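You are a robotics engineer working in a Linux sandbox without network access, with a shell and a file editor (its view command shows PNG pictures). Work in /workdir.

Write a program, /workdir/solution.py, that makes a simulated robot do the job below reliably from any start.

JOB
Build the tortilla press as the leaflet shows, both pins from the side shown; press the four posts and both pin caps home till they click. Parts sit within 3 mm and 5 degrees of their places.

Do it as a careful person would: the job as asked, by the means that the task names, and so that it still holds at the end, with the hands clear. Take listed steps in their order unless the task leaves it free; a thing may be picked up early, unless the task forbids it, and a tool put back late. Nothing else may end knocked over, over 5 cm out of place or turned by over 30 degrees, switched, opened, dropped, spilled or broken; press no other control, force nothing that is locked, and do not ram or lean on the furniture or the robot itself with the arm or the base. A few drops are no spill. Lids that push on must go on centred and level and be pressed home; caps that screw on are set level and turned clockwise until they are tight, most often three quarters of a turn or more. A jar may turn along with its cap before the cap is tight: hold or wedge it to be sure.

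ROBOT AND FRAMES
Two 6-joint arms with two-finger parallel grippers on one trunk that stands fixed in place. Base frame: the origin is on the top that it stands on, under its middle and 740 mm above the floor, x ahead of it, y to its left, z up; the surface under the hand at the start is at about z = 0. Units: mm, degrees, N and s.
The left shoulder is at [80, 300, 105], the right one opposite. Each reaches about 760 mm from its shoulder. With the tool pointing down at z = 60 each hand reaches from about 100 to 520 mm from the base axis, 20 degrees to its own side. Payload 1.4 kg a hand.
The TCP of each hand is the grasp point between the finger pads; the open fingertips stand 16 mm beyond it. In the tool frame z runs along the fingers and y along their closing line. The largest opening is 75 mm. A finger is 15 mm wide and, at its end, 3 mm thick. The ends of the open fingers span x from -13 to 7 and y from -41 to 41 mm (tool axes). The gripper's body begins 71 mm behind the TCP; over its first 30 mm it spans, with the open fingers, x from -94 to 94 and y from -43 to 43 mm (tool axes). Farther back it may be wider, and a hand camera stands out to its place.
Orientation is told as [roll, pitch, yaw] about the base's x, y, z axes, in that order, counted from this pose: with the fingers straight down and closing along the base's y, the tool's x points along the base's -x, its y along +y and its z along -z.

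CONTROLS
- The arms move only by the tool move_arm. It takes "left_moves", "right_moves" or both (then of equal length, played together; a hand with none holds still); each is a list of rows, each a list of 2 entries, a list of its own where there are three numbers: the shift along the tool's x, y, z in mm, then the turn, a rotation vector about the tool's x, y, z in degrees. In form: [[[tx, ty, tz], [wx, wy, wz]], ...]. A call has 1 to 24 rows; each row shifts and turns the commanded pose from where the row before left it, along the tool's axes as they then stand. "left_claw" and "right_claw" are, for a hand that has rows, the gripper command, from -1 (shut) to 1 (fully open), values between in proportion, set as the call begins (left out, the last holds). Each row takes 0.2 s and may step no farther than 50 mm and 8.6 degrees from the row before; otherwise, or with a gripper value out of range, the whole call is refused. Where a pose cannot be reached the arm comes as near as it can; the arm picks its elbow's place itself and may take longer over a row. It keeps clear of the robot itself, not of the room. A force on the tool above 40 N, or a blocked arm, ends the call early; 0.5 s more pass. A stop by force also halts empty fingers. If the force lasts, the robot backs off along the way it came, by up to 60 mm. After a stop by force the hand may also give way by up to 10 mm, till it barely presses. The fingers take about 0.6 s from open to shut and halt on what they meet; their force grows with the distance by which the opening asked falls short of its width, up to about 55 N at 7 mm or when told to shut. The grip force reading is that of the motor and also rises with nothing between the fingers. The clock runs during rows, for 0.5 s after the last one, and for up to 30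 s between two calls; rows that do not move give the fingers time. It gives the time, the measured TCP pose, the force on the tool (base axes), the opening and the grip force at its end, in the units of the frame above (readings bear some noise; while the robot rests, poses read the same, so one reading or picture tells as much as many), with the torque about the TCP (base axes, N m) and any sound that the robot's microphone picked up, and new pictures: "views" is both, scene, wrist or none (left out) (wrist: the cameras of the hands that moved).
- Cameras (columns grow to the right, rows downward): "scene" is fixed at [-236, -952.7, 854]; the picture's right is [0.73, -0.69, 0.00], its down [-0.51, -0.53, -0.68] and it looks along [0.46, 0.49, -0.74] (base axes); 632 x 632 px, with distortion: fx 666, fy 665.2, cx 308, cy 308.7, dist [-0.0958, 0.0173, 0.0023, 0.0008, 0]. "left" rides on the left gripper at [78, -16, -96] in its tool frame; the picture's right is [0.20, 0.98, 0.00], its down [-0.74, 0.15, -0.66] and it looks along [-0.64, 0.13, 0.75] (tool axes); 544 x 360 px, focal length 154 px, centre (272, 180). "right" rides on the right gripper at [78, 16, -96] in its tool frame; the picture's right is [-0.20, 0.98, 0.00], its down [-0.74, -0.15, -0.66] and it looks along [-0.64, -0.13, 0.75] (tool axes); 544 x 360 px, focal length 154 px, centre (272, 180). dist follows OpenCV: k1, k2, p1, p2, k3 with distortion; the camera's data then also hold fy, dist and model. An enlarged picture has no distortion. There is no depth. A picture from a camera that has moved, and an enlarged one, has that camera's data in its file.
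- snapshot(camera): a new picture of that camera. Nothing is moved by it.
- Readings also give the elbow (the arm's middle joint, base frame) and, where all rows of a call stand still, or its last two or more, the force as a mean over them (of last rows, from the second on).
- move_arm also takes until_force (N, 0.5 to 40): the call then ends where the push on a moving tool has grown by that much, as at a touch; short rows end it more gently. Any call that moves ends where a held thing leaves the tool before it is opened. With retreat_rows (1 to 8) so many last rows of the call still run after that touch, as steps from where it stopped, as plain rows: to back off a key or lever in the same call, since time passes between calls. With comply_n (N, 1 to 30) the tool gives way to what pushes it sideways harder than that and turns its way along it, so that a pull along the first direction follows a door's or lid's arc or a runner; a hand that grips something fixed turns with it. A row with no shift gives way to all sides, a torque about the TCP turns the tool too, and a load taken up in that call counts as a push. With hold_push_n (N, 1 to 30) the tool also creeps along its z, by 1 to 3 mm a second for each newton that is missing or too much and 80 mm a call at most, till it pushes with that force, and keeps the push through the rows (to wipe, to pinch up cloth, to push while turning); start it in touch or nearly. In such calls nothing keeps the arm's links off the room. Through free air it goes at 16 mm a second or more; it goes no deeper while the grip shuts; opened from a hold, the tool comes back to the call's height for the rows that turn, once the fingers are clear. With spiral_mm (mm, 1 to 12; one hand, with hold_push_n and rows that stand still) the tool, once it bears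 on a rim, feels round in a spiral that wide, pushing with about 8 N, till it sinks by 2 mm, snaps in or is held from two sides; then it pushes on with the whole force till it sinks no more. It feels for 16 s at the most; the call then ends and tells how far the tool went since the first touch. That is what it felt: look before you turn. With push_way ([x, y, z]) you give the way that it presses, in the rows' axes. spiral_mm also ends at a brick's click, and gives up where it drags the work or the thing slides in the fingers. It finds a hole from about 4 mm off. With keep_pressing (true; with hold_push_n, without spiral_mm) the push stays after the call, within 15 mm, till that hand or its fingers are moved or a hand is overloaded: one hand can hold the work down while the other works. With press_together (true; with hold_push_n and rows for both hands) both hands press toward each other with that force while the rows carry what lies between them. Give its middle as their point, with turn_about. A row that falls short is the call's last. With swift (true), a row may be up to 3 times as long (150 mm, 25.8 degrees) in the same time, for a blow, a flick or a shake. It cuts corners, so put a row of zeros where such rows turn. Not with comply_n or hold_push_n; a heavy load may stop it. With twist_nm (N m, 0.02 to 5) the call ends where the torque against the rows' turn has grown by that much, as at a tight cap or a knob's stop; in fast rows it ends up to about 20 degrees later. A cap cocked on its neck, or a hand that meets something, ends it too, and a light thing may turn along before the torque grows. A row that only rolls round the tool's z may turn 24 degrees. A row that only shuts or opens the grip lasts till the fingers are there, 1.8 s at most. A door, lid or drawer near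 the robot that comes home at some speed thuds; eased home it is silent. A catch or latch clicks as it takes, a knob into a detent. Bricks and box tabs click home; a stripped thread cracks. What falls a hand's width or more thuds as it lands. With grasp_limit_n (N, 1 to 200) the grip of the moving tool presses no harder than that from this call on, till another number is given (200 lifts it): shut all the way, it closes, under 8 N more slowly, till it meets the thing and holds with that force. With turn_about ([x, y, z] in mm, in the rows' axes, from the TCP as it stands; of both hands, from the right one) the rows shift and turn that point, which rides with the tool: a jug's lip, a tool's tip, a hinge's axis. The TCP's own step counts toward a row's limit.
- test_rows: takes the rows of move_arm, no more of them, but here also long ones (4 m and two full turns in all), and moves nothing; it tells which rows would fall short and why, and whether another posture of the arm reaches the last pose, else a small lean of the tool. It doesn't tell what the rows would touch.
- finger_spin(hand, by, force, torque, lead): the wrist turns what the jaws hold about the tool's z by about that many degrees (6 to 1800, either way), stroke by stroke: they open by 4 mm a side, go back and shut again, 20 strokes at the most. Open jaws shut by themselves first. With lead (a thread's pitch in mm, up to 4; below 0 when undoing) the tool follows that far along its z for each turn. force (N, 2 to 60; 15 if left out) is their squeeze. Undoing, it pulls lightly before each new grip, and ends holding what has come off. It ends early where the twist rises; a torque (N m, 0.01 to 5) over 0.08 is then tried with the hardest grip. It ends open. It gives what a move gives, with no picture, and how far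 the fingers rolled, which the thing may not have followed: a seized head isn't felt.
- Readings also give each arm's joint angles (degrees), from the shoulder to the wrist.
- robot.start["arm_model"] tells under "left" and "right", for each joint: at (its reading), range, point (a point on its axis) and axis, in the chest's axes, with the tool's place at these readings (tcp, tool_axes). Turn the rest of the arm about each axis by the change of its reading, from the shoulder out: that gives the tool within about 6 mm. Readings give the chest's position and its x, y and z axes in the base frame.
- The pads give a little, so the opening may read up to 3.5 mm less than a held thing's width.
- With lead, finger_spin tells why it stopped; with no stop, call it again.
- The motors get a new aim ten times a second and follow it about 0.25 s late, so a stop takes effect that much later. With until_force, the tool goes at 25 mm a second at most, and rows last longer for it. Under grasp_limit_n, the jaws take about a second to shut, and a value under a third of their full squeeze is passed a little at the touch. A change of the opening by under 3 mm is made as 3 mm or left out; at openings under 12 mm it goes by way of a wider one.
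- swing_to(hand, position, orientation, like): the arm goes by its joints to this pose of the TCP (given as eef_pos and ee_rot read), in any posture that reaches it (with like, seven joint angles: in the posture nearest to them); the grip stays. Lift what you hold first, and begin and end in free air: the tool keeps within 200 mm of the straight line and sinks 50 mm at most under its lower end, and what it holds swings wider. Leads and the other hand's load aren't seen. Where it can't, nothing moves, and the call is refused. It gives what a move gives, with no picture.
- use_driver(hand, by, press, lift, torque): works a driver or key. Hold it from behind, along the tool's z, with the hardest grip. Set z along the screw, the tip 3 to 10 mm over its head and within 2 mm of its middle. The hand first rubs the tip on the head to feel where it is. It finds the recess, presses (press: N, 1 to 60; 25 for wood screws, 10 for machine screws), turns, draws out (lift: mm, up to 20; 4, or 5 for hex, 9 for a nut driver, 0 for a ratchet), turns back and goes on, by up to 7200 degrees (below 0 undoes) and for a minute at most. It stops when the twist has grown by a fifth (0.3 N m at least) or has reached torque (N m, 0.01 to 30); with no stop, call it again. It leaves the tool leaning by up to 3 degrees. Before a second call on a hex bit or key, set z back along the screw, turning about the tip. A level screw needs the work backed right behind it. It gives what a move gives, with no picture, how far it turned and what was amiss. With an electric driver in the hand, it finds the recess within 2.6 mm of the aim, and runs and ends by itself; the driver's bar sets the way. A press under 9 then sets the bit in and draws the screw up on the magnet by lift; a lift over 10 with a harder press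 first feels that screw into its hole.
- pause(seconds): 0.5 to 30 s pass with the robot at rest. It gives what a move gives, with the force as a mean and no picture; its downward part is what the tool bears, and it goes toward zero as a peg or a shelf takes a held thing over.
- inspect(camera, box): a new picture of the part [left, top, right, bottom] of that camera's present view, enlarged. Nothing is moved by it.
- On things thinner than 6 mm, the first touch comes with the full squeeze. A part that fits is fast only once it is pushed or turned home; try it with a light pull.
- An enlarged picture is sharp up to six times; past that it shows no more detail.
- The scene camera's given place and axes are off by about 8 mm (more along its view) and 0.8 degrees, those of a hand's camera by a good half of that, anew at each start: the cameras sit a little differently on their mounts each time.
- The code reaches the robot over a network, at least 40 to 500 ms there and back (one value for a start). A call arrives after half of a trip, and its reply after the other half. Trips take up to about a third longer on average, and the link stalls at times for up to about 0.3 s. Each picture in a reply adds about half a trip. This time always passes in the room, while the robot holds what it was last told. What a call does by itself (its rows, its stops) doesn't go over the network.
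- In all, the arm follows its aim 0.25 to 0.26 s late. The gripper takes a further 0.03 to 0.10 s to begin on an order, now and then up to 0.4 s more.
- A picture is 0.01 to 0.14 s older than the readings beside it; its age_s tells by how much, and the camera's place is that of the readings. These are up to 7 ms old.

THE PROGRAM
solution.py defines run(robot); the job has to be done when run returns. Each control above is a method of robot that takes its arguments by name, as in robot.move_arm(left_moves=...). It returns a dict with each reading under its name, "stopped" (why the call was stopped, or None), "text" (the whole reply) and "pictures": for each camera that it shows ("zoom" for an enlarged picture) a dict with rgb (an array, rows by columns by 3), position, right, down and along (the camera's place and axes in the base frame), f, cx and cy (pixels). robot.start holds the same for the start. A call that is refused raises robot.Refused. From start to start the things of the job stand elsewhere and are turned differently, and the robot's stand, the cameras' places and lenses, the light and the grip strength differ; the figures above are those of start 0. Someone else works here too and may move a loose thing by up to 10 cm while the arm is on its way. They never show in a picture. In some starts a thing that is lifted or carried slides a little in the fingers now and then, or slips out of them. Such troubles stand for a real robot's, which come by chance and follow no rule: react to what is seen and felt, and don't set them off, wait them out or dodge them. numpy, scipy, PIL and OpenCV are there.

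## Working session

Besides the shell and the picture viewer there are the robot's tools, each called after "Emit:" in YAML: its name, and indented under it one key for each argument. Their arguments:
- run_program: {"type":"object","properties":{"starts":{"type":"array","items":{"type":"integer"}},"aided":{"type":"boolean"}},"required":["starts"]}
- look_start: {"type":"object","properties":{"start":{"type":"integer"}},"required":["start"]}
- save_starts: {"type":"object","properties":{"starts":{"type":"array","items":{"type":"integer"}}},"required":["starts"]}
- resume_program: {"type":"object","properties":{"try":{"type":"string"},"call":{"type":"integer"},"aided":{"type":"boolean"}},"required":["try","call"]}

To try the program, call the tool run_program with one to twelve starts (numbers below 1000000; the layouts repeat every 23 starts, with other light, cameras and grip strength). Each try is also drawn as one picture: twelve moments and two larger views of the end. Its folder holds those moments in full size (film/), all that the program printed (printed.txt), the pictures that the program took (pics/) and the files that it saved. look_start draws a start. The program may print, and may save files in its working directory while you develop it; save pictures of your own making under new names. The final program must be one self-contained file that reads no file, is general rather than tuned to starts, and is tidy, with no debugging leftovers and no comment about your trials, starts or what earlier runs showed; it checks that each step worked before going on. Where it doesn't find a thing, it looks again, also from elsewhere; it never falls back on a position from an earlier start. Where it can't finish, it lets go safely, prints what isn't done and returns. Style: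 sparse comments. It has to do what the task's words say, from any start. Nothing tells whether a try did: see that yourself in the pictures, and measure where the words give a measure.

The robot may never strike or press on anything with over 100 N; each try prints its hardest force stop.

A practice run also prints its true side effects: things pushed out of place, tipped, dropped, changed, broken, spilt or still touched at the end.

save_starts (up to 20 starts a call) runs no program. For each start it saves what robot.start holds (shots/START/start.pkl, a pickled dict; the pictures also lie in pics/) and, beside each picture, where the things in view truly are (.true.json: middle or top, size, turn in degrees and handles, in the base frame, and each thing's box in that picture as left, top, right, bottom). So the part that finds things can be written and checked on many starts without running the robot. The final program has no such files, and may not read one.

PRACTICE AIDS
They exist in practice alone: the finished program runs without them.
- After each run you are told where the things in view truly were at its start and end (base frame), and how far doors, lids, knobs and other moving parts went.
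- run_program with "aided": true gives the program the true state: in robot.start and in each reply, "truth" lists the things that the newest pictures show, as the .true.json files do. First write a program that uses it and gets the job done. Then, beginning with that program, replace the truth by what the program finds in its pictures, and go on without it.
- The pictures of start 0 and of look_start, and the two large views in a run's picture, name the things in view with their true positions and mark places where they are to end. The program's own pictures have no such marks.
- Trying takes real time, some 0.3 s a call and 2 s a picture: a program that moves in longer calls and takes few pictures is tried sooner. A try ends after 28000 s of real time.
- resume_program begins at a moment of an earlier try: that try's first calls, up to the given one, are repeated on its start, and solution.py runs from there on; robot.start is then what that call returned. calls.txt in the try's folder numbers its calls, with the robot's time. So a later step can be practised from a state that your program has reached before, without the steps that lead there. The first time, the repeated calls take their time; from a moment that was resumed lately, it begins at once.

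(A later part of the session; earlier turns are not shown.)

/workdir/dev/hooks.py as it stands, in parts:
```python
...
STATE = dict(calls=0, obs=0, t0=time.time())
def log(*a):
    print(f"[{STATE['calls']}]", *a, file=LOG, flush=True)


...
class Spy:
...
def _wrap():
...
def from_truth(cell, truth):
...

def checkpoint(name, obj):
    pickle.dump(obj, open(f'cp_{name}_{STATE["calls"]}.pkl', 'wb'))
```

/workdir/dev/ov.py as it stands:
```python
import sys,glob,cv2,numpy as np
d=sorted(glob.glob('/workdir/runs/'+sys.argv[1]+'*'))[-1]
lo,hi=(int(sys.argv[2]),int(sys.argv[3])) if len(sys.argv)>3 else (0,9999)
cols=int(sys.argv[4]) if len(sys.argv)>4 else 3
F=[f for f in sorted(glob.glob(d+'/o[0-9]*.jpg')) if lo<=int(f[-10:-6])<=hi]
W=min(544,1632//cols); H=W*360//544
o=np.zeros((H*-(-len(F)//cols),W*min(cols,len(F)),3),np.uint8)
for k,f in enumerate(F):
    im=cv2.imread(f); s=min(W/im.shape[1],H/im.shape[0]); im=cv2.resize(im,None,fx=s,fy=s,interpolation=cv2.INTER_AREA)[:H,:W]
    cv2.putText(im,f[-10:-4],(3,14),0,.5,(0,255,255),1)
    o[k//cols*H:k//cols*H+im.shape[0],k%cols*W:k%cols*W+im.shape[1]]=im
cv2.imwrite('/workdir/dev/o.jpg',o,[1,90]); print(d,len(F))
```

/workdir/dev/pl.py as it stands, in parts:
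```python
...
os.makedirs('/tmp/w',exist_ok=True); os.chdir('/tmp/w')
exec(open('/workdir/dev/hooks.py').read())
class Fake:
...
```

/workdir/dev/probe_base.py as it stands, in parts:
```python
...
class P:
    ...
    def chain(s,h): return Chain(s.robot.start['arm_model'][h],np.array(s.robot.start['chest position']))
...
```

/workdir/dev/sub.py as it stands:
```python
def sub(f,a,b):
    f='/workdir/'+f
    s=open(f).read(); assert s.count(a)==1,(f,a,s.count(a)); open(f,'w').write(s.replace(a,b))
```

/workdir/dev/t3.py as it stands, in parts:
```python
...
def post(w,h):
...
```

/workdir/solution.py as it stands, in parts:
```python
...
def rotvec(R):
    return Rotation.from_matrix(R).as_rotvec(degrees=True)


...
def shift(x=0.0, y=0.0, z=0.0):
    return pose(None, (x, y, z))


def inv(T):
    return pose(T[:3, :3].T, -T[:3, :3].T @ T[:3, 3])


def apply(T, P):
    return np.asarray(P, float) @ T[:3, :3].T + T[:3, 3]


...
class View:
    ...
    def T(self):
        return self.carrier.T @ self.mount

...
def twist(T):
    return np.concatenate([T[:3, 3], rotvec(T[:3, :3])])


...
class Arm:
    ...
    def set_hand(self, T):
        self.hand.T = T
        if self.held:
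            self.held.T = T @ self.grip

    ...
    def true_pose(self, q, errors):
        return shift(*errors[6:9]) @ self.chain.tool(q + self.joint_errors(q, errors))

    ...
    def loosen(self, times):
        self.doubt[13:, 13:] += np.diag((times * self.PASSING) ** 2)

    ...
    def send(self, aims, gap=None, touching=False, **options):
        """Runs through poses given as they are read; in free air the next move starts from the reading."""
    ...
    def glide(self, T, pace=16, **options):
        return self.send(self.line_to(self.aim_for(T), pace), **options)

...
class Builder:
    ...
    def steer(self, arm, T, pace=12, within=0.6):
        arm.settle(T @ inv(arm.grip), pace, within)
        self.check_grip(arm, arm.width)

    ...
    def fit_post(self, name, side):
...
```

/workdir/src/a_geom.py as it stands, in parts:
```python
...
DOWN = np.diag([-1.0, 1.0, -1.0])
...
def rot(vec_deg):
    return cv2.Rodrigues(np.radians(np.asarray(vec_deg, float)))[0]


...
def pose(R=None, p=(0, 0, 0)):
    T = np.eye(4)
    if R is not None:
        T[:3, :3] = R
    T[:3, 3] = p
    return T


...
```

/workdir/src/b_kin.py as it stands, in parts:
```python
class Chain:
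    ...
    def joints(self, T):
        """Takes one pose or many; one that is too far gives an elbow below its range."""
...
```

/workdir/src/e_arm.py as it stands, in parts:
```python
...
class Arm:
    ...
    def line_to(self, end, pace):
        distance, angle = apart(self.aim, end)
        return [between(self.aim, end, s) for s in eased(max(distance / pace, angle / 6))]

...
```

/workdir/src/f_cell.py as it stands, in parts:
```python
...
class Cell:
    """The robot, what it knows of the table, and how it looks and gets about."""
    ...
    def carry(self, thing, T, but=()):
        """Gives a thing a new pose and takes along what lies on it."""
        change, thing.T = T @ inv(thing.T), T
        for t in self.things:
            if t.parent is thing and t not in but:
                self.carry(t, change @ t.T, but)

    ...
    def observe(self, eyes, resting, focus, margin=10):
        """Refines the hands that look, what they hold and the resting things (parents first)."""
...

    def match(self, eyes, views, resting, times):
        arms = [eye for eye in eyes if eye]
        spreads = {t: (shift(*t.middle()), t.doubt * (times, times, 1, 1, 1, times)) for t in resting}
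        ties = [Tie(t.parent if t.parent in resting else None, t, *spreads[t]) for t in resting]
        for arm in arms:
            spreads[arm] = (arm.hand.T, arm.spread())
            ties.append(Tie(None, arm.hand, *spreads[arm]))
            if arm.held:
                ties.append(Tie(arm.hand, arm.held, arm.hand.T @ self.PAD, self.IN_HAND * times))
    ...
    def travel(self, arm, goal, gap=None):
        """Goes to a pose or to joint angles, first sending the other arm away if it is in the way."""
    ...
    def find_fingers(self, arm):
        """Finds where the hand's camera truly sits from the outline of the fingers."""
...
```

View /workdir/dev/o.jpg

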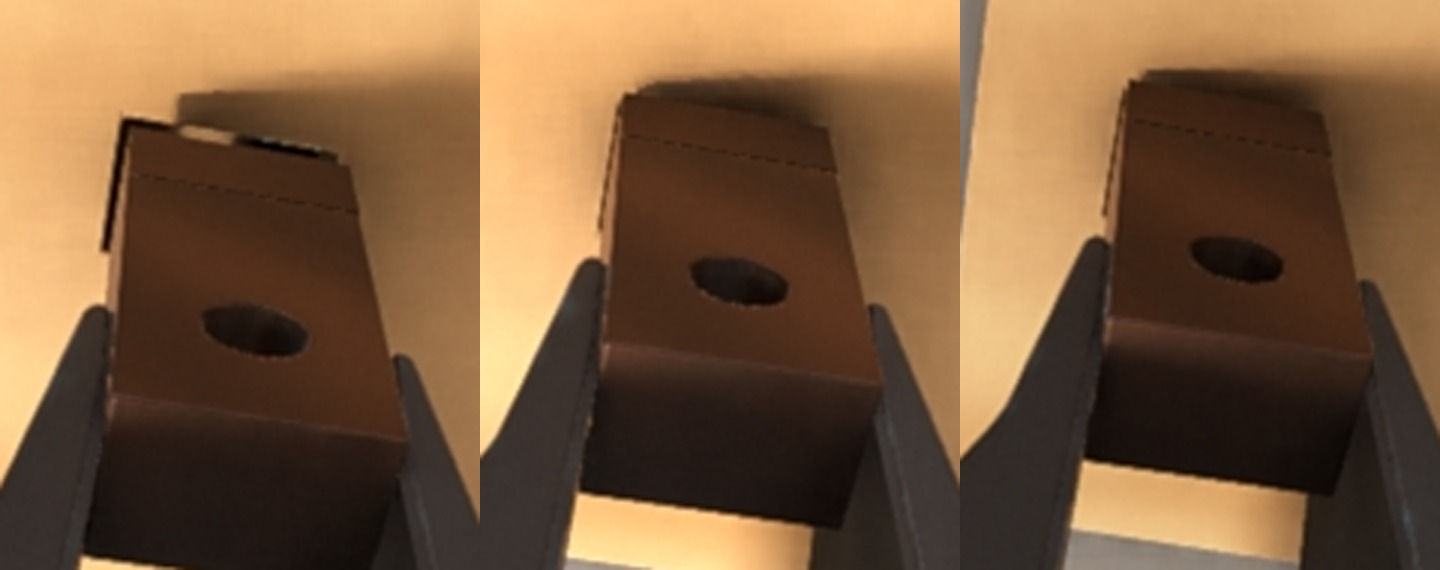

